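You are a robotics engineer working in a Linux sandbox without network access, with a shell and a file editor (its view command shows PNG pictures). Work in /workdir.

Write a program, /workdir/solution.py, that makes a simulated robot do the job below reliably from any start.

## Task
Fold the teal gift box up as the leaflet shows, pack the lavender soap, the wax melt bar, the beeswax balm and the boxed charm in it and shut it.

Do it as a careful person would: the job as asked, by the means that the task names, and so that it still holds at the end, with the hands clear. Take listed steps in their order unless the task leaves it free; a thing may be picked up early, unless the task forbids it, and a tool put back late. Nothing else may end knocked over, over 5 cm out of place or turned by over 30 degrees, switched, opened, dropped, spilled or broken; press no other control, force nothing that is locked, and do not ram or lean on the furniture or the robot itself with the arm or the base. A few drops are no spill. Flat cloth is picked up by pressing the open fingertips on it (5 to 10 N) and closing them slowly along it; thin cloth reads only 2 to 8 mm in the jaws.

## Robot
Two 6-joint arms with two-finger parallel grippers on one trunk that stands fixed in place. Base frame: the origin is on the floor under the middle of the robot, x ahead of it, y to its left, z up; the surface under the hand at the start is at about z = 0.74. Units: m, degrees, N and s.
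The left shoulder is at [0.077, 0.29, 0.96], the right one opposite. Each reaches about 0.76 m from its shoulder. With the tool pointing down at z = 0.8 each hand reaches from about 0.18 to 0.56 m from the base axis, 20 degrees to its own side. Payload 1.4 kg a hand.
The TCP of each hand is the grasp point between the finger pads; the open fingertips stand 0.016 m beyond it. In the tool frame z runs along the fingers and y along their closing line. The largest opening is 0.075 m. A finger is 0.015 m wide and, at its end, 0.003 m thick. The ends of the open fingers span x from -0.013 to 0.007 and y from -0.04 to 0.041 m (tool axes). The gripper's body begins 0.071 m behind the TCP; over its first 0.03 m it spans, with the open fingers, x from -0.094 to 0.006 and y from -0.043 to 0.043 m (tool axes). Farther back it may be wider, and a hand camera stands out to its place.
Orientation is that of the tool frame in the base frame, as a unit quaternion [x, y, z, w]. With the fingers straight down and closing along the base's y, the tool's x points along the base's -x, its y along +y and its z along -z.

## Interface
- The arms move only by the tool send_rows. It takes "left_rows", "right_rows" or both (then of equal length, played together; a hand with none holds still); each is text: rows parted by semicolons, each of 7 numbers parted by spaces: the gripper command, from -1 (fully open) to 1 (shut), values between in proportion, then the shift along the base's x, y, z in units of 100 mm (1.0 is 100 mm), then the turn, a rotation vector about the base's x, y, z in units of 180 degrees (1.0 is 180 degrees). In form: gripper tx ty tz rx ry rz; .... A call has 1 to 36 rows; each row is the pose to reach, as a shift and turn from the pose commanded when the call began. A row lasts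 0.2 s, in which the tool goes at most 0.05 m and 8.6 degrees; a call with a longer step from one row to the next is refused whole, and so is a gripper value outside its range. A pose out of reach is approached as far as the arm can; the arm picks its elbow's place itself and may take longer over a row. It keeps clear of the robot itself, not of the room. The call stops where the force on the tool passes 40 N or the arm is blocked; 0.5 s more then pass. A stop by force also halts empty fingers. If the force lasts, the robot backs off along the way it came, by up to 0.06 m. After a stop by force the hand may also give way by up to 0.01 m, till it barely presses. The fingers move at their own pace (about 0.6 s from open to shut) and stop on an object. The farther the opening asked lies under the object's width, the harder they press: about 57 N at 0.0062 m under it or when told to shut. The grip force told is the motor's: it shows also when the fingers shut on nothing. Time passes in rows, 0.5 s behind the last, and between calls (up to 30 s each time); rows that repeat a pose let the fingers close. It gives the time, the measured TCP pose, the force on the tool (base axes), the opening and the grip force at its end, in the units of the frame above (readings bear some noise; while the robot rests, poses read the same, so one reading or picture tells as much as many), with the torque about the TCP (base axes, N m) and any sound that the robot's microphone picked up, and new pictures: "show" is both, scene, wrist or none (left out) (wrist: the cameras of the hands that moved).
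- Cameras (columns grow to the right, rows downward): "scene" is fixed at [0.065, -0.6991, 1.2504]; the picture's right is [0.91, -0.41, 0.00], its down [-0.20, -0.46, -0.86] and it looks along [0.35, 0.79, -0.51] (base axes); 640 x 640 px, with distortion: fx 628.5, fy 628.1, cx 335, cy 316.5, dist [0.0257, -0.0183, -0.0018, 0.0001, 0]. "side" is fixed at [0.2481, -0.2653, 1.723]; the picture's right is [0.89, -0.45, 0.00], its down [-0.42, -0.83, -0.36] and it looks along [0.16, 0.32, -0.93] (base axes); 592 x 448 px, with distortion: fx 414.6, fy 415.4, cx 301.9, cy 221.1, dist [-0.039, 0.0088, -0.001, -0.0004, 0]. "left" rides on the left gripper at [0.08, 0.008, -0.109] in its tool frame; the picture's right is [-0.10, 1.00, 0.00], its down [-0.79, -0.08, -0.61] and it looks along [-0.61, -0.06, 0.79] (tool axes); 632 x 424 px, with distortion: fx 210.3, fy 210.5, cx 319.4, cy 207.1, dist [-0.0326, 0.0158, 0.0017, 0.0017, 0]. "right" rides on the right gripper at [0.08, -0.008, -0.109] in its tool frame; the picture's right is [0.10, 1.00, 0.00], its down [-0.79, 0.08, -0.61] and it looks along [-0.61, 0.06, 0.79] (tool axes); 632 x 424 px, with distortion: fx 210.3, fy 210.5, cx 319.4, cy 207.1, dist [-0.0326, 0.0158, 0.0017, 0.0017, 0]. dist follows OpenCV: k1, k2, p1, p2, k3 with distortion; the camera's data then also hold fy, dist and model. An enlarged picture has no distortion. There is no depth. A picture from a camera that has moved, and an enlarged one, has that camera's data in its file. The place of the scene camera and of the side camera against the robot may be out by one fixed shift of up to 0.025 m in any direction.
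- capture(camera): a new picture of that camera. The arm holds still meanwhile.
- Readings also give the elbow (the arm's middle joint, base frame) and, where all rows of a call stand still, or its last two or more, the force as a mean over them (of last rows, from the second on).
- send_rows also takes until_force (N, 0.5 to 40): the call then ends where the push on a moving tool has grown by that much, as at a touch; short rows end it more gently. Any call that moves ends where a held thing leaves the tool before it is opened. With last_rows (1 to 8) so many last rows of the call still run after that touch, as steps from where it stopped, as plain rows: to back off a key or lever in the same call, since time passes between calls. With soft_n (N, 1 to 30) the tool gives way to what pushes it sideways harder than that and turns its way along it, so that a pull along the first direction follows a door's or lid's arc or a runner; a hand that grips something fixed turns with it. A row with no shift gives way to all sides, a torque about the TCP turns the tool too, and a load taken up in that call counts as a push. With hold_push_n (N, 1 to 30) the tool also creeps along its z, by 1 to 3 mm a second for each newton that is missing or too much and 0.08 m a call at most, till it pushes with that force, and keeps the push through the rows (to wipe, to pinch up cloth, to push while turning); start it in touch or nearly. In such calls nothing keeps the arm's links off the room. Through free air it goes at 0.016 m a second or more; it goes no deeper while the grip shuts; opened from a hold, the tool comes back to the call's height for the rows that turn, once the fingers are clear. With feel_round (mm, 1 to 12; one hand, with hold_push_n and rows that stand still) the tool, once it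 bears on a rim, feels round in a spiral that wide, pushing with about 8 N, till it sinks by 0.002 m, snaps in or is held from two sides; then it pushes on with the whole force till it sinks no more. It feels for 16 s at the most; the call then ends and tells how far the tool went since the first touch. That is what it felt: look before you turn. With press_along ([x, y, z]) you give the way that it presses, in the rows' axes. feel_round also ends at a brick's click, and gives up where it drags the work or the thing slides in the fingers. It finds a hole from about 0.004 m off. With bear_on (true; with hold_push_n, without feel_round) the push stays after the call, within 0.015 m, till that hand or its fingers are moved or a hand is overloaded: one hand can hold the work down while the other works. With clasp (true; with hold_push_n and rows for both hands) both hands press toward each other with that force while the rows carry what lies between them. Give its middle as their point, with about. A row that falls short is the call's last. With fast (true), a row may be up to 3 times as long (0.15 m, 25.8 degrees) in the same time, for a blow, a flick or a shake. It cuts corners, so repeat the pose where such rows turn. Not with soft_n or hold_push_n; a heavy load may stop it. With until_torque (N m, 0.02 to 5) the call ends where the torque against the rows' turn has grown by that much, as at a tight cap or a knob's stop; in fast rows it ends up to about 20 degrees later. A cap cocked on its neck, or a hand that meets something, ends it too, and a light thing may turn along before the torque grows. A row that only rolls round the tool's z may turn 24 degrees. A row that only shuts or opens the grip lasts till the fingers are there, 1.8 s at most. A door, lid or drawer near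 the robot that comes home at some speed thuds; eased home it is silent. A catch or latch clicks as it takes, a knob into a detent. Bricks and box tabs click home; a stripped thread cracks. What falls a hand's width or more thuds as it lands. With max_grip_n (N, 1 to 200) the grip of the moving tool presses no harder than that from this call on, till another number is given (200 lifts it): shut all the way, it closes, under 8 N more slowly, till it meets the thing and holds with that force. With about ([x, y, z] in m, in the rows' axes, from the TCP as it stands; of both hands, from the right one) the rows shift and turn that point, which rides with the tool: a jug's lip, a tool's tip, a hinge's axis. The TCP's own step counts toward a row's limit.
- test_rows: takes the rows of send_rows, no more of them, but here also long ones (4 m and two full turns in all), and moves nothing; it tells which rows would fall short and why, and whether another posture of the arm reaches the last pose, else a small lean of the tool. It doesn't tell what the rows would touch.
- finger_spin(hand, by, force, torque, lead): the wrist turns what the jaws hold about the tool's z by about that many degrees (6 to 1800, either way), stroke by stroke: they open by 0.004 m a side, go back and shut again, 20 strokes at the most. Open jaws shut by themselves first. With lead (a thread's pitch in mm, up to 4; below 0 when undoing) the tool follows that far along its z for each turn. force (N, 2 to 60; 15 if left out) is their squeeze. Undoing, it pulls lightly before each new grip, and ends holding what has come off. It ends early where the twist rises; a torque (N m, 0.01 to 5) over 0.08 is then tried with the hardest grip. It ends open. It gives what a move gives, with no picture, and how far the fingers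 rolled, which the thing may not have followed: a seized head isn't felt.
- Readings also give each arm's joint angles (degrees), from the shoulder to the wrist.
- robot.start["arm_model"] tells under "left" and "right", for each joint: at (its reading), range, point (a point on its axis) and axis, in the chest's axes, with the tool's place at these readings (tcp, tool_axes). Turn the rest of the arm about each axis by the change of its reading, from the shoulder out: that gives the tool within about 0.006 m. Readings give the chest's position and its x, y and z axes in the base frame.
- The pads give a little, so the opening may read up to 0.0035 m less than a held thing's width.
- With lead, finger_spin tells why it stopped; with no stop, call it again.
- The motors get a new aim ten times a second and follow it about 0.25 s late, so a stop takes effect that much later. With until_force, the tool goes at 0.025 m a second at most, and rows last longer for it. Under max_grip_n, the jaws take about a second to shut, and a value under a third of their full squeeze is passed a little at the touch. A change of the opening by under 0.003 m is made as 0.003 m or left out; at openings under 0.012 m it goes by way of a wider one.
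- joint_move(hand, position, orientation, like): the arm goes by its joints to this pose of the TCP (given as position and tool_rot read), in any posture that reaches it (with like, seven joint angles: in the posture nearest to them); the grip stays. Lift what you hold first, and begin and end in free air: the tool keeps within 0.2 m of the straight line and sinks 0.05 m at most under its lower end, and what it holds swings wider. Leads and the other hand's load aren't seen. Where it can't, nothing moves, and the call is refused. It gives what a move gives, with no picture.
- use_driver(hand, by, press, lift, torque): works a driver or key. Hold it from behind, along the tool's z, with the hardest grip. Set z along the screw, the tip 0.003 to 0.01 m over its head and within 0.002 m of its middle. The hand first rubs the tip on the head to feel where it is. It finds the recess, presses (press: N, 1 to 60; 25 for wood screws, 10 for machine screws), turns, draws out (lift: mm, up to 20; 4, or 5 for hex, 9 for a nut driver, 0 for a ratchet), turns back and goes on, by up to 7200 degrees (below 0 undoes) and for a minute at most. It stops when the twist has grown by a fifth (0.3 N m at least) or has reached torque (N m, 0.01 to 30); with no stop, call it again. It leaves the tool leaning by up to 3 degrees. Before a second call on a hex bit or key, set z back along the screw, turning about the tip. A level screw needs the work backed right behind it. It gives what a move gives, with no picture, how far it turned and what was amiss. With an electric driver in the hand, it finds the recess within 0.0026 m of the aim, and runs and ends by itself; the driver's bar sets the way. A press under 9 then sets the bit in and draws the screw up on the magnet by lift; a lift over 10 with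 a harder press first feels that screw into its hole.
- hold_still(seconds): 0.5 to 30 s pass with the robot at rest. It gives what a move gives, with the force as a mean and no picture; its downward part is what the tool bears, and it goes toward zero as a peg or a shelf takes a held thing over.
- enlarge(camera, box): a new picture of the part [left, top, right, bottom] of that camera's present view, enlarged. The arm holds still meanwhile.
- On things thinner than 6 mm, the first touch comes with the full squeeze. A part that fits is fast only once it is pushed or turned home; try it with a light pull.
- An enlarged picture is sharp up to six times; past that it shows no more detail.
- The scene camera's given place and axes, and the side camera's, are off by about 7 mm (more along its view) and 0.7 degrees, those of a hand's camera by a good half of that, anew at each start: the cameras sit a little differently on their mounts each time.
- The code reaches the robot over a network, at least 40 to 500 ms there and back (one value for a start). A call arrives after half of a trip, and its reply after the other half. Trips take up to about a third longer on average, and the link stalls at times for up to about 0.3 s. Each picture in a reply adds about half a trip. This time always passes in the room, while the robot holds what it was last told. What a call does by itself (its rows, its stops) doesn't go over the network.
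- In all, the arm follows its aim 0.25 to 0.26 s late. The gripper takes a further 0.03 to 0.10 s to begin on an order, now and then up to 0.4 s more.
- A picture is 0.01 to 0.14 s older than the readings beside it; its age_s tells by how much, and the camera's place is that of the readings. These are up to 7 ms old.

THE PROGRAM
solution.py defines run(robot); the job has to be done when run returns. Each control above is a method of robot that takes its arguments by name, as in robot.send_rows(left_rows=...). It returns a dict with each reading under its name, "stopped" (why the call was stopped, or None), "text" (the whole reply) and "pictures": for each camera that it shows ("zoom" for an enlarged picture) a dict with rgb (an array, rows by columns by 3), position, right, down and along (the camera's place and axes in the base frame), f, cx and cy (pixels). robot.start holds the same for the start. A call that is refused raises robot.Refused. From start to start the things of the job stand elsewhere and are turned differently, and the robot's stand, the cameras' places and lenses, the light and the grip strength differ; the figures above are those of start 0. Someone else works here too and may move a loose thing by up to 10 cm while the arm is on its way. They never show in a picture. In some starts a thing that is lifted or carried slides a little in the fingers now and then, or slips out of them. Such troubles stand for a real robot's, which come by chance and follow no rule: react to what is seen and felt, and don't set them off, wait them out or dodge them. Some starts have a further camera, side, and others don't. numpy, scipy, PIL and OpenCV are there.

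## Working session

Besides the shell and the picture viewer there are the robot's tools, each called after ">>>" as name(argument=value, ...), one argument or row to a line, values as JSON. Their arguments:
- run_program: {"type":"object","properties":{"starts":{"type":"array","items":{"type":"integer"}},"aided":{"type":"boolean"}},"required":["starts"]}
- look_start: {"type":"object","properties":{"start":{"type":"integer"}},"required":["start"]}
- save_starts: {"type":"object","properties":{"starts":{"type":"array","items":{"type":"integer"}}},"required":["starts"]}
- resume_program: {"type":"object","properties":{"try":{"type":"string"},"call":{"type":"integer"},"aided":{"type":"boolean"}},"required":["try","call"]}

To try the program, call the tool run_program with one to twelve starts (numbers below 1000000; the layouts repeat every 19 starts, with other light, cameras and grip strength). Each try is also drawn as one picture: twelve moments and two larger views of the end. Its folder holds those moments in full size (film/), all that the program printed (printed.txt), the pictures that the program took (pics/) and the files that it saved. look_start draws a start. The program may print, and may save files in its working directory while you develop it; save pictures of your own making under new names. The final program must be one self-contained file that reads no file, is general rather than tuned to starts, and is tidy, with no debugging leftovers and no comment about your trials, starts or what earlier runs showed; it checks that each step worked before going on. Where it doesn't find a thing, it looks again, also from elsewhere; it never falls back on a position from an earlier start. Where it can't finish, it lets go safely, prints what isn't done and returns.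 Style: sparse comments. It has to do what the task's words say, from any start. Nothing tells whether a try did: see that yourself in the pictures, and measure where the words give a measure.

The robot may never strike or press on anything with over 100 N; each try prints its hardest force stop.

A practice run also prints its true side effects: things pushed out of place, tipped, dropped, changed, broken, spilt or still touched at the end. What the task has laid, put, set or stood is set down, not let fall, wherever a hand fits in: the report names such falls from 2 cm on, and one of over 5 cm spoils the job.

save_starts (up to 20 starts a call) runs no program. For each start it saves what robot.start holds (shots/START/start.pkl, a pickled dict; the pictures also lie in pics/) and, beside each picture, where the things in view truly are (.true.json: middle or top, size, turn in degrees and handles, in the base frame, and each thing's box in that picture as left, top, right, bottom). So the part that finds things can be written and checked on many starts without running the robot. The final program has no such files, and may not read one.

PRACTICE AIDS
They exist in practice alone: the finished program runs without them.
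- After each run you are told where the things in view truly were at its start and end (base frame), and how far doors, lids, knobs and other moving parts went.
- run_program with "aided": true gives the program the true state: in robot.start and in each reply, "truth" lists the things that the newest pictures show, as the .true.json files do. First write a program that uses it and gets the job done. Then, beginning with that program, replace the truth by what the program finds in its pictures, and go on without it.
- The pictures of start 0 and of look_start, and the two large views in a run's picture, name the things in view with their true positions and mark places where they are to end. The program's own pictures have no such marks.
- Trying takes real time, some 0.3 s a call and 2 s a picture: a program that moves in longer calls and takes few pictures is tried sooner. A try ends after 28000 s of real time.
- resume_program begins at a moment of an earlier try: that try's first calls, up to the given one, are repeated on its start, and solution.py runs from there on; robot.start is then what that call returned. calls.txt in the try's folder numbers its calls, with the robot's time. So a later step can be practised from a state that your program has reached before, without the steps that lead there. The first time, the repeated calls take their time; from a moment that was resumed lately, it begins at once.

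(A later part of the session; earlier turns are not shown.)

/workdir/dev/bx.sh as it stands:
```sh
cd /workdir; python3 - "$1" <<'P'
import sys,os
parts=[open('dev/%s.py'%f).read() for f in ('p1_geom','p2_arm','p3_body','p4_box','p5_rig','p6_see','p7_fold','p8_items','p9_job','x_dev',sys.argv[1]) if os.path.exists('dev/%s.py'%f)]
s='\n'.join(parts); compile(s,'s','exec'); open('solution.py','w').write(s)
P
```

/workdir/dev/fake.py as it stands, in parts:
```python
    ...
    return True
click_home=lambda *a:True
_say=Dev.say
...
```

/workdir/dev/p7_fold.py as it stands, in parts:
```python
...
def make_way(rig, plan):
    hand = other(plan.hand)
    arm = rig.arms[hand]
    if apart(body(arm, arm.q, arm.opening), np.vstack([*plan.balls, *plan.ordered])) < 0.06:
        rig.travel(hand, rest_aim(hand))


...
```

```bash
cd /workdir/dev; sed -i 's/plan.ordered\])) < 0.06/plan.ordered])) < 0.04/' p7_fold.py; sed -i 's/^click_home=lambda \*a:True/click_home=lambda g,h,r:g.move({h:[r.clamp(0.03,0.07)]})/' fake.py; cd /workdir; sh dev/bx.sh e16; cat > dev/o.sh <<'E'
# summary of a batch: o.sh 066
cd /workdir/runs; for d in $1_start*; do echo "== $d: $(grep -c . $d/out.txt) lines; $(grep checkpoint $d/out.txt | tail -1)"; grep -E -B${2:-0} "^Mishap|GAVE|Error|^! " $d/out.txt | grep -v "heard" | cut -c1-${3:-130}; grep " end " $d/out.txt | cut -c1-200; done
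E
```

```text
(no output)
```

>>> run_program(
  starts=[5,0,2,3,7,18,6],
  aided=true,
)

```text
start 5: the program crashed; ended at 86 s after 64 calls; force stops 0; side effects: none; picture: runs/066_start5/film.png
truly, at the start (base frame, m): teal gift box middle [0.455, 0.135, 0.741], turned 160.0 degrees; lavender soap middle [0.278, 0.155, 0.749], turned 156.0 degrees; teal gift box inside top [0.454, 0.134, 0.743], turned 160.0 degrees; wax melt bar middle [0.326, 0.434, 0.748], turned -28.0 degrees; beeswax balm middle [0.262, -0.348, 0.749], turned -55.0 degrees; boxed charm middle [0.308, -0.193, 0.748], turned 180.0 degrees; teal gift box right lid wing middle [0.29, -0.014, 0.741], turned to 0.0 degrees (shut 90.0, open 0.0); teal gift box right side middle [0.347, 0.174, 0.741], turned to 0.0 degrees (shut 90.0, open 0.0); teal gift box lid flap middle [0.358, -0.131, 0.741], turned to 0.0 degrees (shut 90.0, open 0.0); teal gift box lid middle [0.389, -0.046, 0.741], turned to 0.0 degrees (shut 90.0, open 0.0); teal gift box right front ear middle [0.382, 0.27, 0.741], turned to -0.0 degrees (shut 90.0, open 0.0); teal gift box right back ear middle [0.314, 0.081, 0.741], turned to 0.0 degrees (shut 90.0, open 0.0); teal gift box back wall middle [0.421, 0.042, 0.741], turned to -0.0 degrees (shut 90.0, open 0.0); teal gift box front wall middle [0.489, 0.229, 0.741], turned to -0.0 degrees (shut 90.0, open 0.0); teal gift box wall top middle [0.497, 0.253, 0.741], turned to -0.0 degrees (shut 90.0, open 0.0); teal gift box inner wall middle [0.506, 0.277, 0.741], turned to 0.0 degrees (shut 90.0, open 0.0)
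truly, at the end (base frame, m): teal gift box middle [0.455, 0.135, 0.741], turned 160.0 degrees; lavender soap middle [0.228, 0.233, 0.749], turned 155.0 degrees; teal gift box inside top [0.454, 0.134, 0.743], turned 160.0 degrees; wax melt bar middle [0.326, 0.434, 0.748], turned -28.0 degrees; beeswax balm middle [0.262, -0.348, 0.749], turned -55.0 degrees; boxed charm middle [0.308, -0.193, 0.748], turned 180.0 degrees; teal gift box right side middle [0.347, 0.174, 0.741], turned to 0.0 degrees (shut 90.0, open 0.0); teal gift box right back ear middle [0.314, 0.081, 0.741], turned to 0.0 degrees (shut 90.0, open 0.0); teal gift box right front ear middle [0.382, 0.27, 0.741], turned to -0.0 degrees (shut 90.0, open 0.0); teal gift box back wall middle [0.421, 0.042, 0.741], turned to -0.0 degrees (shut 90.0, open 0.0); teal gift box front wall middle [0.489, 0.229, 0.741], turned to -0.0 degrees (shut 90.0, open 0.0); teal gift box wall top middle [0.497, 0.253, 0.741], turned to -0.0 degrees (shut 90.0, open 0.0); teal gift box inner wall middle [0.506, 0.277, 0.741], turned to 0.0 degrees (shut 90.0, open 0.0); teal gift box right lid wing middle [0.29, -0.014, 0.741], turned to 0.0 degrees (shut 90.0, open 0.0); teal gift box left side middle [0.562, 0.097, 0.741], turned to 0.0 degrees (shut 90.0, open 0.0); teal gift box lid flap middle [0.358, -0.131, 0.741], turned to 0.0 degrees (shut 90.0, open 0.0)
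truly, parts that move: teal gift box right lid wing turns from 90 (shut) to 0 (open) degrees: 0 at the start, 0 to 0 on the way, 0 at the end; teal gift box right side turns from 90 (shut) to 0 (open) degrees: 0 at the start, 0 to 0 on the way, 0 at the end; teal gift box lid flap turns from 90 (shut) to 0 (open) degrees: 0 at the start, 0 to 0 on the way, 0 at the end; teal gift box lid turns from 90 (shut) to 0 (open) degrees: 0 at the start, 0 to 0 on the way, 0 at the end; teal gift box right front ear turns from 90 (shut) to 0 (open) degrees: -0 at the start, -0 to -0 on the way, -0 at the end; teal gift box right back ear turns from 90 (shut) to 0 (open) degrees: 0 at the start, 0 to 0 on the way, 0 at the end; teal gift box back wall turns from 90 (shut) to 0 (open) degrees: -0 at the start, -0 to -0 on the way, -0 at the end; teal gift box front wall turns from 90 (shut) to 0 (open) degrees: -0 at the start, -0 to -0 on the way, -0 at the end
Mishap: the fingertips are not where they should be
10 mishap [0.455, 0.135, 0.741] 160.0 0 
26  look l 277/282 [ 0  1 -2] 
27  look r 269/273 [7 7 0] 
30  look l 260/272 [ 7 10  0] 
32  look l 148/167 [6 9 0] 
34  look l 204/217 [6 8 0] 
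36  look l 143/147 [5 8 0] 
37 surveyed left 4 [-0.59  3.65  2.36]
39  look r 222/224 [3 8 0] 
41  look r 135/137 [2 8 0] 
43  look r 133/134 [2 9 0] 
45  look r 125/126 [2 8 0] 
46 surveyed right 4 [ 3.09 -2.28 -0.19]
checkpoint survey call 46 t 57.7
48   sight wax melt bar 0.78 [-1. 10. -1.]
48   sight lavender soap 0.93 [-4.  8.  0.]
48   sight boxed charm 0.8 [-5.  3.  0.]
48   sight beeswax balm 0.5 [397. 544.  55.]
50   sight beeswax balm 0.79 [-2.  4. 55.]
50 shift lavender soap right Carry 0.49 [ 0.48 -0.43  0.74]
53   sight lavender soap 0.85 [-3. 12.  0.]
53 shift lavender soap left Draw 0.89 [0.25 0.15 0.74]
! 54  ['right hand out of reach, approached as far as the arm can: row 1 (row 1: the arm would meet the other arm; short by 0.024 m and 4.0 degrees)']
Mishap: a hand fell short
55 mishap [0.455, 0.135, 0.741] 160.0 0 
62  look l 198/200 [1 5 0] 
64  look l 240/241 [2 5 0] 
Traceback (most recent call last):
  File "solution.py", line 2130, in run_steps
    if not persist(g,step,folds): print('GAVE UP',step.__name__); break
           ~~~~~~~^^^^^^^^^^^^^^
  File "solution.py", line 2054, in persist
    study(rig, folds)
    ~~~~~^^^^^^^^^^^^
  File "solution.py", line 2016, in study
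    if rig.room(hand, rig.joints(hand, [aim])[0], OPEN, rig.obstacles()) > 0.03:
                      ~~~~~~~~~~~~~~~~~~~~~~~^^^
TypeError: 'NoneType' object is not subscriptable
Traceback (most recent call last):
  File "solution.py", line 2137, in run
    def run(robot): run_steps(Dev(robot))
                    ~~~~~~~~~^^^^^^^^^^^^
  File "solution.py", line 2130, in run_steps
    if not persist(g,step,folds): print('GAVE UP',step.__name__); break
           ~~~~~~~^^^^^^^^^^^^^^
  File "solution.py", line 2054, in persist
    study(rig, folds)
    ~~~~~^^^^^^^^^^^^
  File "solution.py", line 2016, in study
    if rig.room(hand, rig.joints(hand, [aim])[0], OPEN, rig.obstacles()) > 0.03:
                      ~~~~~~~~~~~~~~~~~~~~~~~^^^
TypeError: 'NoneType' object is not subscriptable

start 0: the program ran to its end; ended at 1270 s after 540 calls; force stops 0; side effects: none; picture: runs/066_start0/film.png
truly, at the start (base frame, m): teal gift box middle [0.317, 0.004, 0.741], turned -65.0 degrees; lavender soap middle [0.261, 0.251, 0.749], turned -127.0 degrees; teal gift box inside top [0.319, 0.005, 0.743], turned -65.0 degrees; wax melt bar middle [0.441, 0.378, 0.748], turned -127.0 degrees; beeswax balm middle [0.372, -0.203, 0.749], turned 160.0 degrees; boxed charm middle [0.341, -0.312, 0.748], turned 166.0 degrees; teal gift box right front ear middle [0.274, -0.142, 0.741], turned to -0.0 degrees (shut 90.0, open 0.0); teal gift box right side middle [0.366, -0.099, 0.741], turned to 0.0 degrees (shut 90.0, open 0.0); teal gift box front wall middle [0.228, -0.038, 0.741], turned to -0.0 degrees (shut 90.0, open 0.0); teal gift box wall top middle [0.204, -0.049, 0.741], turned to -0.0 degrees (shut 90.0, open 0.0); teal gift box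 inner wall middle [0.181, -0.06, 0.741], turned to -0.0 degrees (shut 90.0, open 0.0); teal gift box left side middle [0.268, 0.108, 0.741], turned to 0.0 degrees (shut 90.0, open 0.0); teal gift box left back ear middle [0.358, 0.15, 0.741], turned to 0.0 degrees (shut 90.0, open 0.0); teal gift box right back ear middle [0.455, -0.056, 0.741], turned to 0.0 degrees (shut 90.0, open 0.0); teal gift box back wall middle [0.407, 0.047, 0.741], turned to -0.0 degrees (shut 90.0, open 0.0); teal gift box left front ear middle [0.176, 0.064, 0.741], turned to -0.0 degrees (shut 90.0, open 0.0)
truly, at the end (base frame, m): teal gift box middle [0.385, 0.036, 0.741], turned 178.0 degrees; teal gift box inside top [0.385, 0.034, 0.743], turned 178.0 degrees; beeswax balm middle [0.424, 0.005, 0.752], turned 164.0 degrees; teal gift box wall top middle [0.387, 0.109, 0.787], turned to 80.4 degrees (shut 90.0, open 0.0); teal gift box front wall middle [0.387, 0.112, 0.764], turned to 89.4 degrees (shut 90.0, open 0.0); teal gift box inner wall middle [0.387, 0.105, 0.766], turned to 98.6 degrees (shut 90.0, open 0.0); teal gift box lid flap middle [0.387, 0.101, 0.768], turned to 87.0 degrees (shut 90.0, open 0.0); teal gift box right lid wing middle [0.301, 0.035, 0.77], turned to 101.8 degrees (shut 90.0, open 0.0); teal gift box right side middle [0.293, 0.039, 0.764], turned to 90.1 degrees (shut 90.0, open 0.0); teal gift box lid middle [0.384, 0.029, 0.787], turned to 92.5 degrees (shut 90.0, open 0.0); teal gift box back wall middle [0.382, -0.042, 0.764], turned to 87.4 degrees (shut 90.0, open 0.0); teal gift box right back ear middle [0.316, -0.035, 0.764], turned to 91.2 degrees (shut 90.0, open 0.0); teal gift box left side middle [0.476, 0.032, 0.764], turned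 to 90.1 degrees (shut 90.0, open 0.0)
truly, parts that move: teal gift box right front ear turns from 90 (shut) to 0 (open) degrees: -0 at the start, -76.4 to 136.9 on the way, 89.6 at the end; teal gift box right side turns from 90 (shut) to 0 (open) degrees: 0 at the start, 0 to 160 on the way, 90.1 at the end; teal gift box front wall turns from 90 (shut) to 0 (open) degrees: -0 at the start, -0 to 90.8 on the way, 89.4 at the end; teal gift box wall top turns from 90 (shut) to 0 (open) degrees: -0 at the start, -0.1 to 97.6 on the way, 80.4 at the end; teal gift box inner wall turns from 90 (shut) to 0 (open) degrees: -0 at the start, -0 to 110.5 on the way, 98.6 at the end; teal gift box left side turns from 90 (shut) to 0 (open) degrees: 0 at the start, 0 to 159.8 on the way, 90.1 at the end; teal gift box left back ear turns from 90 (shut) to 0 (open) degrees: 0 at the start, -75.6 to 160.8 on the way, 91.5 at the end; teal gift box right back ear turns from 90 (shut) to 0 (open) degrees: 0 at the start, -76.3 to 159 on the way, 91.2 at the end
 l 196/217 [ 1 -1  0] bwl=40/41~2
checkpoint raise_back call 412 t 968.2
412 shift lavender soap left Carry 1.0 [0.35 0.01 0.74]
414   sight lavender soap 0.93 [-5.  8. -0.]
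419   gripped 0.0438
422  look l 325/353 [ 2 -3  0] fwl=85/89~1
422   held 0.0 [ 5.02  0.29 -0.01  0.   -0.    1.24]
429   sight lavender soap 0.94 [ 1. -2.  0.]
429 shift wax melt bar left Carry 0.9 [0.42 0.06 0.74]
431   sight wax melt bar 0.91 [-3.  7.  1.]
436   gripped 0.0354
439  look l 144/163 [ 1 -2  0] 
439   held 0.85 [ 1.   -0.04 -0.01  0.    0.    0.  ]
446   sight wax melt bar 0.91 [ 5.  1. -0.]
446 shift boxed charm right Carry 1.0 [0.34 0.06 0.74]
449   sight boxed charm 0.88 [-1. -6.  0.]
454   gripped 0.0356
457  look r 261/278 [ 2 -3  0] fwl=85/89~1
457   held 0.53 [ 6.5  -0.2  -0.04 -0.01 -0.01 -1.24]
464   sight boxed charm 0.68 [2. 2. 2.]
464 shift beeswax balm right Carry 1.0 [0.42 0.   0.74]
466   sight beeswax balm 0.8 [-2. -5. 15.]
471   gripped 0.046
474  look r 132/161 [ 2 -2 -1] fwl=84/89~2
474   held 0.34 [ 2.04  0.92 -0.01  0.    0.    0.  ]
481   sight beeswax balm 0.78 [ 3. -2. 13.]
483   sight wax melt bar 0.77 [-4.  2. -0.]
483   sight beeswax balm 0.51 [-6. -2. 16.]
483   sight boxed charm 0.5 [-5.  4.  3.]
483   sight lavender soap 0.79 [-7.  4.  0.]
485   sight boxed charm 0.55 [-3. -1. -3.]
485   sight beeswax balm 0.58 [-2. -7. 16.]
487   sight beeswax balm 0.61 [ 1.  1. 16.]
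495   sight boxed charm 0.73 [-4.  0.  1.]
checkpoint pack call 495 t 1142.8
498  look l 238/251 [1 2 0] fwl=84/89~4
502 shut left 1.0 ('front wall', 108, 0, 1, 8) ('back wall', 180, 0, -1, 8)
508 ajar [0.384, 0.033, 0.741] 178.0 0 fwl=89 wtp=80 iwl=98 bwl=90 ld=71 lfp=64 lber=92 llwg=100 rber=91 rlwg=101
513   nudged 4.5 -2.2309784094365623
515 tucked [0.384, 0.034, 0.741] 178.0 0 ld=77 lfp=105 lfer=89 rfer=89
520 over [0.384, 0.034, 0.741] 178.0 0 lfp=95
522 flush [0.384, 0.035, 0.741] 178.0 0 bwl=88 ld=91 lfp=88
526  look l 185/186 [-3  3  0] fwl=84/89~4 bwl=92/87~3 ld=85/92~3
528  look l 281/297 [-1  1  0] bwl=89~2 ld=89/92~2
530  look l 275/312 [-1  1  0] bwl=86~2 ld=93/92~2
533  look r 310/311 [0 0 0] bwl=92/87~4 ld=87/92~4
535  look r 314/316 [0 0 0] bwl=93/87~2 ld=86/92~2 lber=85/92~2 rber=86/91~4
537  look r 321/355 [0 0 0] bwl=96/87~2 ld=81/92~2 lber=86/92~1 rber=86/91~1
538 studied {'bwl': (90, 87.4), 'ld': (90, 92.5)}
checkpoint shut_lid call 538 t 1243.2
540 end [0.385, 0.036, 0.741] 178.0 0 fwl=89 wtp=80 iwl=98 bwl=87 ld=92 lfp=87 lse=90 rse=90 rber=91 rlwg=101

start 2: the program ran to its end; ended at 1471 s after 664 calls; force stops 0; side effects: none; picture: runs/066_start2/film.png
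truly, at the start (base frame, m): teal gift box middle [0.392, -0.037, 0.741], turned 110.0 degrees; lavender soap middle [0.286, 0.209, 0.749], turned 164.0 degrees; teal gift box inside top [0.39, -0.038, 0.743], turned 110.0 degrees; wax melt bar middle [0.603, 0.116, 0.748], turned -96.0 degrees; beeswax balm middle [0.43, -0.444, 0.749], turned -173.0 degrees; boxed charm middle [0.622, -0.157, 0.748], turned 121.0 degrees; teal gift box left back ear middle [0.338, -0.178, 0.741], turned to 0.0 degrees (shut 90.0, open 0.0); teal gift box left side middle [0.431, -0.144, 0.741], turned to 0.0 degrees (shut 90.0, open 0.0); teal gift box left lid wing middle [0.243, -0.202, 0.741], turned to 0.0 degrees (shut 90.0, open 0.0); teal gift box back wall middle [0.299, -0.071, 0.741], turned to -0.0 degrees (shut 90.0, open 0.0); teal gift box lid middle [0.21, -0.103, 0.741], turned to -0.0 degrees (shut 90.0, open 0.0); teal gift box right back ear middle [0.261, 0.036, 0.741], turned to 0.0 degrees (shut 90.0, open 0.0); teal gift box right side middle [0.353, 0.07, 0.741], turned to 0.0 degrees (shut 90.0, open 0.0); teal gift box left front ear middle [0.527, -0.11, 0.741], turned to -0.0 degrees (shut 90.0, open 0.0); teal gift box right lid wing middle [0.172, -0.006, 0.741], turned to 0.0 degrees (shut 90.0, open 0.0); teal gift box lid flap middle [0.126, -0.133, 0.741], turned to -0.0 degrees (shut 90.0, open 0.0)
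truly, at the end (base frame, m): teal gift box middle [0.431, 0.215, 0.741], turned -175.0 degrees; lavender soap middle [0.391, 0.186, 0.752], turned -175.0 degrees; teal gift box inside top [0.431, 0.213, 0.743], turned -175.0 degrees; wax melt bar middle [0.456, 0.249, 0.751], turned -173.0 degrees; beeswax balm middle [0.472, 0.189, 0.752], turned -167.0 degrees; boxed charm middle [0.382, 0.238, 0.751], turned -174.0 degrees; teal gift box wall top middle [0.424, 0.288, 0.787], turned to 80.0 degrees (shut 90.0, open 0.0); teal gift box inner wall middle [0.425, 0.284, 0.766], turned to 98.9 degrees (shut 90.0, open 0.0); teal gift box front wall middle [0.424, 0.291, 0.764], turned to 89.5 degrees (shut 90.0, open 0.0); teal gift box right side middle [0.34, 0.206, 0.764], turned to 90.3 degrees (shut 90.0, open 0.0); teal gift box left front ear middle [0.487, 0.294, 0.764], turned to 89.6 degrees (shut 90.0, open 0.0); teal gift box right back ear middle [0.372, 0.136, 0.764], turned to 91.0 degrees (shut 90.0, open 0.0); teal gift box left side middle [0.522, 0.223, 0.764], turned to 90.3 degrees (shut 90.0, open 0.0); teal gift box right lid wing middle [0.363, 0.053, 0.832], turned to 101.7 degrees (shut 90.0, open 0.0); teal gift box back wall middle [0.44, 0.12, 0.755], turned to 36.5 degrees (shut 90.0, open 0.0); teal gift box left back ear middle [0.504, 0.148, 0.764], turned to 90.1 degrees (shut 90.0, open 0.0)
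truly, parts that move: teal gift box left back ear turns from 90 (shut) to 0 (open) degrees: 0 at the start, -76.2 to 156.7 on the way, 90.1 at the end; teal gift box left side turns from 90 (shut) to 0 (open) degrees: 0 at the start, 0 to 160 on the way, 90.3 at the end; teal gift box left lid wing turns from 90 (shut) to 0 (open) degrees: 0 at the start, 0 to 172 on the way, 101.5 at the end; teal gift box back wall turns from 90 (shut) to 0 (open) degrees: -0 at the start, -1.1 to 91.4 on the way, 36.5 at the end; teal gift box lid turns from 90 (shut) to 0 (open) degrees: -0 at the start, -1.8 to 23.7 on the way, 7.4 at the end; teal gift box right back ear turns from 90 (shut) to 0 (open) degrees: 0 at the start, -75.8 to 158.4 on the way, 91 at the end; teal gift box right side turns from 90 (shut) to 0 (open) degrees: 0 at the start, 0 to 159.8 on the way, 90.3 at the end; teal gift box left front ear turns from 90 (shut) to 0 (open) degrees: -0 at the start, -76.2 to 139.4 on the way, 89.6 at the end
  0.01 -1.24]
535   sight wax melt bar 0.87 [  3. -10.   1.]
535 shift boxed charm right Carry 1.0 [0.34 0.04 0.74]
538   sight boxed charm 0.87 [  4. -16.   1.]
543   gripped 0.0356
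546  look r 267/296 [ 3 -9  1] fwl=85/90~1 lfer=80/90~4 rfer=76/90~1
546   held 0.5 [ 6.99 -0.6  -0.02  0.    0.    0.  ]
553   sight boxed charm 0.68 [ 4. -8.  2.]
553 shift beeswax balm right Carry 1.0 [ 0.42 -0.02  0.74]
555   sight beeswax balm 0.71 [  4. -16.  -7.]
560   gripped 0.0462
563  look r 147/168 [ 3 -9  1] lfer=78/90~2
563   held 0.21 [ 1.6   6.98 -0.09  0.    0.    0.  ]
570   sight beeswax balm 0.44 [ 4. -8. -7.]
572   sight beeswax balm 0.57 [ -3. -11.  -6.]
574   sight beeswax balm 0.75 [ -3. -12.  -6.]
576   sight lavender soap 0.8 [-2. -6.  3.]
576   sight wax melt bar 0.73 [-1. -8.  1.]
576   sight beeswax balm 0.67 [ -2. -10.  -6.]
588   sight boxed charm 0.8 [ -1. -10.   1.]
Mishap: not everything lies in the box
589 mishap [0.375, 0.021, 0.741] 178.0 0 lfp=6
595  look l 128/130 [ 1 -7  0] lfp=106/6~4 lfer=80/90~3 rfer=78/90~3
597  look l 231/274 [ 3 -9  0] lfp=104/6~4 lfer=83/90~2 rfer=83/90~2
599  look l 114/138 [ 2 -9  0] lfp=102/6~2 lfer=83/90~4 rfer=83/90~4
602  look r 167/167 [ 2 -9  1] lfp=102/6~4 lfer=83/90~4 rfer=83/90~4
604  look r 204/275 [ 2 -9  1] lfp=104/6~3
605 studied {}
607   sight lavender soap 0.8 [-2. -6.  3.]
607   sight wax melt bar 0.74 [-1. -8.  1.]
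607   sight beeswax balm 0.66 [ -2. -11.  -6.]
609   sight boxed charm 0.57 [-5. -8. -3.]
619   sight boxed charm 0.78 [ -1. -10.   1.]
checkpoint pack call 619 t 1349.0
622  look l 257/295 [ 4 -7  1] lfp=99/6~3 lfer=85/90~1 rfer=84/90~2
626 shut left 1.0 ('front wall', 108, 0, 1, 8) ('back wall', 180, 0, -1, 8)
632 ajar [0.377, 0.021, 0.741] 178.0 0 bwl=90 ld=23 lfp=-54 rlwg=101
637   nudged 4.5 -37.982365085394726
639 tucked [0.379, 0.023, 0.741] 178.0 0 
644 over [0.38, 0.024, 0.741] 178.0 0 
646 flush [0.381, 0.025, 0.741] 178.0 0 
650  look l 221/281 [ 2 -8  0] bwl=87/40~6 ld=93/8~6 lfp=87/-8~4 lfer=85/90~2 rfer=83/90~3
652  look l 339/406 [ 3 -9  0] bwl=93~4 ld=86/8~4 lfp=87/-8~4 lfer=85/90~2 rfer=85/90~2
654  look l 156/202 [ 2 -8  0] bwl=97~1 ld=82/8~2 lfp=87/-8~4 lfer=85/90~4 rfer=85/90~4
657  look r 169/189 [ 2 -9  0] bwl=95/40~6 ld=85/8~5 lfp=87/-8~4 lfer=85/90~4 rfer=86/90~4
662 studied {'bwl': (93, 32.7), 'ld': (87, 7.4)}
checkpoint shut_lid call 662 t 1446.5
664 end [0.431, 0.215, 0.741] -175.0 0 fwl=89 wtp=80 iwl=98 bwl=36 lse=90 lfer=89 lber=90 rse=90 rber=91 rlwg=101

start 3: the program ran to its end; ended at 1645 s after 850 calls; force stops 0; side effects: none; picture: runs/066_start3/film.png
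truly, at the start (base frame, m): teal gift box middle [0.512, 0.178, 0.741], turned 81.0 degrees; lavender soap middle [0.413, 0.386, 0.749], turned 7.0 degrees; teal gift box inside top [0.51, 0.178, 0.743], turned 81.0 degrees; wax melt bar middle [0.531, 0.382, 0.748], turned -126.0 degrees; beeswax balm middle [0.708, 0.029, 0.749], turned 81.0 degrees; boxed charm middle [0.396, -0.087, 0.748], turned -54.0 degrees; teal gift box right lid wing middle [0.334, 0.31, 0.741], turned to 0.0 degrees (shut 90.0, open 0.0); teal gift box lid middle [0.321, 0.207, 0.741], turned to -0.0 degrees (shut 90.0, open 0.0); teal gift box lid flap middle [0.233, 0.22, 0.741], turned to -0.0 degrees (shut 90.0, open 0.0); teal gift box back wall middle [0.414, 0.193, 0.741], turned to -0.0 degrees (shut 90.0, open 0.0); teal gift box right back ear middle [0.432, 0.306, 0.741], turned to 0.0 degrees (shut 90.0, open 0.0); teal gift box left lid wing middle [0.303, 0.105, 0.741], turned to 0.0 degrees (shut 90.0, open 0.0); teal gift box left back ear middle [0.398, 0.08, 0.741], turned to 0.0 degrees (shut 90.0, open 0.0); teal gift box right side middle [0.529, 0.291, 0.741], turned to 0.0 degrees (shut 90.0, open 0.0); teal gift box left side middle [0.495, 0.065, 0.741], turned to 0.0 degrees (shut 90.0, open 0.0); teal gift box front wall middle [0.61, 0.163, 0.741], turned to -0.0 degrees (shut 90.0, open 0.0)
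truly, at the end (base frame, m): teal gift box middle [0.378, 0.027, 0.741], turned 180.0 degrees; teal gift box inside top [0.378, 0.025, 0.743], turned 180.0 degrees; teal gift box wall top middle [0.379, 0.1, 0.787], turned to 80.8 degrees (shut 90.0, open 0.0); teal gift box front wall middle [0.379, 0.103, 0.764], turned to 89.4 degrees (shut 90.0, open 0.0); teal gift box inner wall middle [0.379, 0.096, 0.765], turned to 98.2 degrees (shut 90.0, open 0.0); teal gift box lid flap middle [0.379, 0.092, 0.768], turned to 86.5 degrees (shut 90.0, open 0.0); teal gift box back wall middle [0.378, -0.051, 0.764], turned to 87.3 degrees (shut 90.0, open 0.0); teal gift box right back ear middle [0.312, -0.046, 0.764], turned to 89.4 degrees (shut 90.0, open 0.0); teal gift box lid middle [0.378, 0.019, 0.786], turned to 93.0 degrees (shut 90.0, open 0.0); teal gift box right side middle [0.287, 0.027, 0.764], turned to 90.3 degrees (shut 90.0, open 0.0); teal gift box right lid wing middle [0.294, 0.023, 0.769], turned to 100.4 degrees (shut 90.0, open 0.0); teal gift box left side middle [0.47, 0.026, 0.764], turned to 90.3 degrees (shut 90.0, open 0.0)
truly, parts that move: teal gift box right lid wing turns from 90 (shut) to 0 (open) degrees: 0 at the start, 0 to 172 on the way, 100.4 at the end; teal gift box lid turns from 90 (shut) to 0 (open) degrees: -0 at the start, -0.6 to 93 on the way, 93 at the end; teal gift box lid flap turns from 90 (shut) to 0 (open) degrees: -0 at the start, -0 to 106.4 on the way, 86.5 at the end; teal gift box back wall turns from 90 (shut) to 0 (open) degrees: -0 at the start, -2.4 to 90.6 on the way, 87.3 at the end; teal gift box right back ear turns from 90 (shut) to 0 (open) degrees: 0 at the start, -73.9 to 166.1 on the way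, 89.4 at the end; teal gift box left lid wing turns from 90 (shut) to 0 (open) degrees: 0 at the start, 0 to 172 on the way, 99.7 at the end; teal gift box left back ear turns from 90 (shut) to 0 (open) degrees: 0 at the start, -73.9 to 153 on the way, 89.4 at the end; teal gift box right side turns from 90 (shut) to 0 (open) degrees: 0 at the start, 0 to 159.2 on the way, 90.3 at the end
ry 1.0 [0.41 0.06 0.74]
727   sight wax melt bar 0.89 [-4. 13. -1.]
732   gripped 0.0355
735  look l 150/167 [1 2 0] fwl=85/89~1 lfp=67/53~4 lfer=79/90~1 rfer=77/90~2
735   held 0.83 [ 8.49 -0.62 -0.03 -0.    0.03 -1.24]
742   sight wax melt bar 0.9 [ 4.  3. -0.]
742 shift boxed charm right Carry 1.0 [0.34 0.06 0.74]
745   sight boxed charm 0.87 [-7. -5. -1.]
750   gripped 0.0356
753  look r 286/301 [ 3  3 -1] fwl=85/89~1 wtp=77/81~4 lfer=79/90~4 rfer=75/90~1
753   held 0.49 [ 5.51  0.44 -0.02  0.    0.    0.  ]
760   sight boxed charm 0.59 [6. 5. 1.]
764   sight boxed charm 0.48 [-2.  2. -6.]
774   sight boxed charm 0.61 [-1.  8.  1.]
774 shift beeswax balm right Carry 1.0 [ 0.42 -0.    0.74]
776   sight beeswax balm 0.77 [ -8.  -7. -81.]
781   gripped 0.0461
784  look r 150/170 [ 1  5 -1] fwl=84/89~2 wtp=76/81~4 lfer=75/90~2 llwg=96/100~1
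784   held 0.29 [ 2.01  0.45 -0.03  0.    0.    0.  ]
791   sight beeswax balm 0.73 [  2.   3. -80.]
793   sight beeswax balm 0.47 [ -5.   6. -79.]
793   sight wax melt bar 0.73 [-4.  6. -1.]
793   sight lavender soap 0.78 [-7. 10. -1.]
795   sight beeswax balm 0.74 [ -1.  -1. -79.]
795   sight boxed charm 0.47 [-2.  2. -6.]
805   sight boxed charm 0.6 [-1.  8.  1.]
checkpoint pack call 805 t 1541.6
808  look l 259/285 [ 1  4 -1] fwl=84/89~4 wtp=76/81~4 lfp=60/53~3 lfer=81/90~3 rse=86/90~4 rfer=80/90~2
812 shut left 1.0 ('front wall', 108, 0, 1, 8) ('back wall', 180, 0, -1, 8)
818 ajar [0.378, 0.024, 0.741] 180.0 0 bwl=90 ld=71 lfp=52 lber=90 rlwg=101
823   nudged 4.5 -3.3542369980455455
825 tucked [0.378, 0.024, 0.741] 180.0 0 bwl=88 ld=80 lfp=103
830 over [0.378, 0.026, 0.741] 180.0 0 bwl=86 ld=83 lfp=91 rber=89
832 flush [0.378, 0.026, 0.741] 180.0 0 ld=93 lfp=86
836  look l 183/184 [ 1  6 -1] fwl=84/89~4 wtp=76/81~4 bwl=90/87~3 ld=88/93~4 lfer=82/90~3 rfer=79/90~3
838  look l 232/253 [ 3  4 -1] fwl=84/89~3 wtp=76/81~4 bwl=86~3 ld=93/93~3 lfer=85/90~2 rfer=82/90~2
840  look l 284/305 [ 2  5 -1] wtp=77/81~4 bwl=83~2 ld=97/93~2 lfer=84/90~1 rfer=83/90~2
843  look r 207/208 [ 2  5 -1] wtp=76/81~4 bwl=90/87~6 ld=89/93~5 lfer=84/90~4 rfer=83/90~4 rber=85/89~3
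845  look r 308/310 [ 2  5 -1] wtp=76/81~4 bwl=93/87~3 ld=85/93~2 lber=85/89~2 rfer=83/90~4 rber=84/89~4
847  look r 368/395 [ 2  4 -1] wtp=76/81~4 bwl=97/87~2 ld=81/93~2
848 studied {'bwl': (93, 87.3), 'ld': (87, 93.0)}
checkpoint shut_lid call 848 t 1620.7
850 end [0.378, 0.027, 0.741] 180.0 0 fwl=89 wtp=80 iwl=98 bwl=87 ld=93 lfp=86 lse=90 rse=90 rber=89 rlwg=100

start 7: the program ran to its end; ended at 2483 s after 1238 calls; force stops 1, the hardest at 40 N; side effects: none; picture: runs/066_start7/film.png
truly, at the start (base frame, m): teal gift box middle [0.457, 0.132, 0.741], turned -113.0 degrees; lavender soap middle [0.707, 0.303, 0.749], turned 79.0 degrees; teal gift box inside top [0.459, 0.132, 0.743], turned -113.0 degrees; wax melt bar middle [0.43, 0.363, 0.748], turned 57.0 degrees; beeswax balm middle [0.419, -0.232, 0.749], turned 100.0 degrees; boxed charm middle [0.402, -0.069, 0.748], turned -81.0 degrees; teal gift box inner wall middle [0.318, 0.191, 0.741], turned to 0.0 degrees (shut 90.0, open 0.0); teal gift box wall top middle [0.342, 0.181, 0.741], turned to -0.0 degrees (shut 90.0, open 0.0); teal gift box right front ear middle [0.319, 0.067, 0.741], turned to -0.0 degrees (shut 90.0, open 0.0); teal gift box left front ear middle [0.408, 0.277, 0.741], turned to -0.0 degrees (shut 90.0, open 0.0); teal gift box front wall middle [0.366, 0.171, 0.741], turned to -0.0 degrees (shut 90.0, open 0.0); teal gift box right side middle [0.413, 0.027, 0.741], turned to 0.0 degrees (shut 90.0, open 0.0); teal gift box left side middle [0.502, 0.238, 0.741], turned to 0.0 degrees (shut 90.0, open 0.0); teal gift box right back ear middle [0.504, -0.011, 0.741], turned to 0.0 degrees (shut 90.0, open 0.0); teal gift box left back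 ear middle [0.592, 0.199, 0.741], turned to 0.0 degrees (shut 90.0, open 0.0); teal gift box back wall middle [0.549, 0.094, 0.741], turned to -0.0 degrees (shut 90.0, open 0.0)
truly, at the end (base frame, m): teal gift box middle [0.382, 0.027, 0.741], turned -179.0 degrees; lavender soap middle [0.653, 0.31, 0.762], turned 80.0 degrees; teal gift box inside top [0.382, 0.025, 0.743], turned -179.0 degrees; wax melt bar middle [0.409, 0.058, 0.751], turned 1.0 degrees; beeswax balm middle [0.423, -0.002, 0.752], turned 100.0 degrees; boxed charm middle [0.337, 0.054, 0.751], turned 179.0 degrees; teal gift box lid flap middle [0.384, -0.197, 0.874], turned to 60.0 degrees (shut 90.0, open 0.0); teal gift box right lid wing middle [0.3, -0.135, 0.828], turned to 100.2 degrees (shut 90.0, open 0.0); teal gift box lid middle [0.384, -0.143, 0.813], turned to 0.0 degrees (shut 90.0, open 0.0); teal gift box left lid wing middle [0.467, -0.134, 0.828], turned to 100.1 degrees (shut 90.0, open 0.0); teal gift box wall top middle [0.381, 0.1, 0.787], turned to 79.4 degrees (shut 90.0, open 0.0); teal gift box right front ear middle [0.318, 0.099, 0.765], turned to 89.6 degrees (shut 90.0, open 0.0); teal gift box front wall middle [0.381, 0.103, 0.764], turned to 89.5 degrees (shut 90.0, open 0.0); teal gift box inner wall middle [0.381, 0.096, 0.766], turned to 99.6 degrees (shut 90.0, open 0.0); teal gift box back wall middle [0.383, -0.068, 0.755], turned to 37.5 degrees (shut 90.0, open 0.0); teal gift box right back ear middle [0.316, -0.05, 0.764], turned to 84.3 degrees (shut 90.0, open 0.0)
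truly, parts that move: teal gift box inner wall turns from 90 (shut) to 0 (open) degrees: 0 at the start, -0.1 to 110.4 on the way, 99.6 at the end; teal gift box wall top turns from 90 (shut) to 0 (open) degrees: -0 at the start, -0.2 to 96.9 on the way, 79.4 at the end; teal gift box right front ear turns from 90 (shut) to 0 (open) degrees: -0 at the start, -74.2 to 138.7 on the way, 89.6 at the end; teal gift box left front ear turns from 90 (shut) to 0 (open) degrees: -0 at the start, -74.1 to 137.6 on the way, 89.6 at the end; teal gift box front wall turns from 90 (shut) to 0 (open) degrees: -0 at the start, -0 to 90.6 on the way, 89.5 at the end; teal gift box right side turns from 90 (shut) to 0 (open) degrees: 0 at the start, 0 to 159.3 on the way, 89 at the end; teal gift box left side turns from 90 (shut) to 0 (open) degrees: 0 at the start, 0 to 159.3 on the way, 90.2 at the end; teal gift box right back ear turns from 90 (shut) to 0 (open) degrees: 0 at the start, -74.2 to 145.3 on the way, 84.3 at the end
0~2 rfer=84/90~4
1083  look r 139/151 [-1 -5 -1] wtp=73/79~4 bwl=32/38~2 ld=8/0~3 lfp=54/60~3 lfer=81/90~4 rfer=84/90~4
1085  look r 276/303 [-1 -5 -1] wtp=73/79~4 bwl=31/38~2 ld=6/0~2
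1086 studied {}
1086 shift lavender soap left Draw 0.83 [0.53 0.31 0.74]
1094   sight lavender soap 0.68 [22.  2.  4.]
1094 shift lavender soap left Draw 0.83 [0.54 0.31 0.74]
1102   sight lavender soap 0.51 [ 6.  2. 14.]
1127   sight lavender soap 0.72 [16. -6. -2.]
1127 shift lavender soap left Draw 0.84 [0.53 0.3  0.74]
1135   sight lavender soap 0.68 [22.  2.  5.]
1135 shift lavender soap left Draw 0.83 [0.53 0.31 0.74]
1143   sight lavender soap 0.68 [22.  3.  5.]
1143 shift lavender soap left Draw 0.83 [0.53 0.31 0.74]
1151   sight lavender soap 0.51 [ 6.  1. 15.]
1155   sight lavender soap 0.68 [20.  1.  4.]
1157   sight wax melt bar 0.76 [ 0. -6. -1.]
1157   sight beeswax balm 0.69 [-2. -9. 80.]
1157   sight boxed charm 0.7 [-4. -5.  2.]
1161   sight lavender soap 0.68 [22.  3.  4.]
Mishap: not everything lies in the box
1162 mishap [0.382, 0.027, 0.741] -179.0 0 
1168  look l 164/164 [-3 -7 -1] wtp=73/79~4 bwl=31/38~4 ld=6/0~4 lfer=81/90~3 rfer=82/90~3
1170  look l 209/236 [-1 -6 -1] wtp=74/79~4 ld=6/0~3 lfer=84/90~2 rfer=84/90~2
1172  look l 110/116 [-1 -5 -1] wtp=74/79~4 lfer=82/90~2 rfer=84/90~4
1175  look r 137/150 [-1 -5 -1] wtp=73/79~4 bwl=32/38~2 ld=8/0~3 lfp=55/60~3 lfer=82/90~4 rfer=84/90~4
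1177  look r 272/304 [-1 -5 -1] wtp=73/79~4 bwl=31/38~2 ld=6/0~2 llwg=96/100~2
1178 studied {}
1178 shift lavender soap left Draw 0.83 [0.53 0.31 0.74]
1186   sight lavender soap 0.68 [21.  2.  5.]
1186 shift lavender soap left Draw 0.83 [0.53 0.31 0.74]
1194   sight lavender soap 0.53 [ 6.  2. 16.]
1198   sight lavender soap 0.68 [20.  1.  4.]
1198 shift lavender soap left Draw 0.83 [0.53 0.31 0.74]
1206   sight lavender soap 0.67 [21.  2.  4.]
1206 shift lavender soap left Draw 0.83 [0.53 0.31 0.74]
1214   sight lavender soap 0.51 [ 6.  2. 10.]
1218   sight lavender soap 0.68 [20.  1.  4.]
1218 shift lavender soap left Draw 0.83 [0.53 0.31 0.74]
1226   sight lavender soap 0.68 [22.  3.  5.]
1228   sight wax melt bar 0.76 [ 1. -6. -1.]
1228   sight beeswax balm 0.66 [-1. -9. 80.]
1228   sight boxed charm 0.69 [-3. -5.  2.]
1232   sight lavender soap 0.68 [22.  2.  5.]
Mishap: not everything lies in the box
1233 mishap [0.382, 0.027, 0.741] -179.0 0 
GAVE UP pack
1238 end [0.382, 0.027, 0.741] -179.0 0 fwl=89 wtp=79 iwl=99 bwl=37 lfp=60 llwg=100 rfer=89 rber=84 rlwg=100

start 18: the program ran to its end; ended at 2358 s after 1177 calls; force stops 1, the hardest at 40 N; side effects: none; picture: runs/066_start18/film.png
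truly, at the start (base frame, m): teal gift box middle [0.355, -0.111, 0.741], turned -101.0 degrees; lavender soap middle [0.336, 0.12, 0.749], turned 60.0 degrees; teal gift box inside top [0.357, -0.112, 0.743], turned -101.0 degrees; wax melt bar middle [0.526, 0.078, 0.748], turned -99.0 degrees; beeswax balm middle [0.238, -0.351, 0.749], turned -151.0 degrees; boxed charm middle [0.493, -0.354, 0.748], turned 60.0 degrees; teal gift box left front ear middle [0.277, 0.02, 0.741], turned to -0.0 degrees (shut 90.0, open 0.0); teal gift box right side middle [0.333, -0.223, 0.741], turned to 0.0 degrees (shut 90.0, open 0.0); teal gift box right back ear middle [0.43, -0.242, 0.741], turned to 0.0 degrees (shut 90.0, open 0.0); teal gift box left side middle [0.377, 0.001, 0.741], turned to 0.0 degrees (shut 90.0, open 0.0); teal gift box front wall middle [0.257, -0.092, 0.741], turned to -0.0 degrees (shut 90.0, open 0.0); teal gift box wall top middle [0.232, -0.087, 0.741], turned to -0.0 degrees (shut 90.0, open 0.0); teal gift box inner wall middle [0.207, -0.082, 0.741], turned to 0.0 degrees (shut 90.0, open 0.0); teal gift box right front ear middle [0.233, -0.203, 0.741], turned to -0.0 degrees (shut 90.0, open 0.0); teal gift box right lid wing middle [0.527, -0.251, 0.741], turned to 0.0 degrees (shut 90.0, open 0.0); teal gift box back wall middle [0.452, -0.131, 0.741], turned to -0.0 degrees (shut 90.0, open 0.0)
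truly, at the end (base frame, m): teal gift box middle [0.393, 0.095, 0.741], turned 177.0 degrees; lavender soap middle [0.35, 0.063, 0.752], turned -1.0 degrees; teal gift box inside top [0.393, 0.094, 0.743], turned 177.0 degrees; wax melt bar middle [0.423, 0.121, 0.751], turned 1.0 degrees; beeswax balm middle [0.433, 0.06, 0.752], turned 128.0 degrees; boxed charm middle [0.347, 0.117, 0.751], turned 0.0 degrees; teal gift box wall top middle [0.397, 0.169, 0.787], turned to 86.0 degrees (shut 90.0, open 0.0); teal gift box front wall middle [0.398, 0.172, 0.764], turned to 89.4 degrees (shut 90.0, open 0.0); teal gift box inner wall middle [0.397, 0.165, 0.765], turned to 93.1 degrees (shut 90.0, open 0.0); teal gift box lid flap middle [0.384, -0.082, 0.908], turned to -17.8 degrees (shut 90.0, open 0.0); teal gift box right side middle [0.302, 0.1, 0.764], turned to 91.2 degrees (shut 90.0, open 0.0); teal gift box lid middle [0.386, -0.047, 0.827], turned to 47.0 degrees (shut 90.0, open 0.0); teal gift box right lid wing middle [0.298, -0.027, 0.835], turned to 85.1 degrees (shut 90.0, open 0.0); teal gift box left side middle [0.484, 0.09, 0.764], turned to 91.7 degrees (shut 90.0, open 0.0); teal gift box left lid wing middle [0.47, -0.037, 0.835], turned to 101.3 degrees (shut 90.0, open 0.0); teal gift box right back ear middle [0.324, 0.029, 0.763], turned to 97.0 degrees (shut 90.0, open 0.0)
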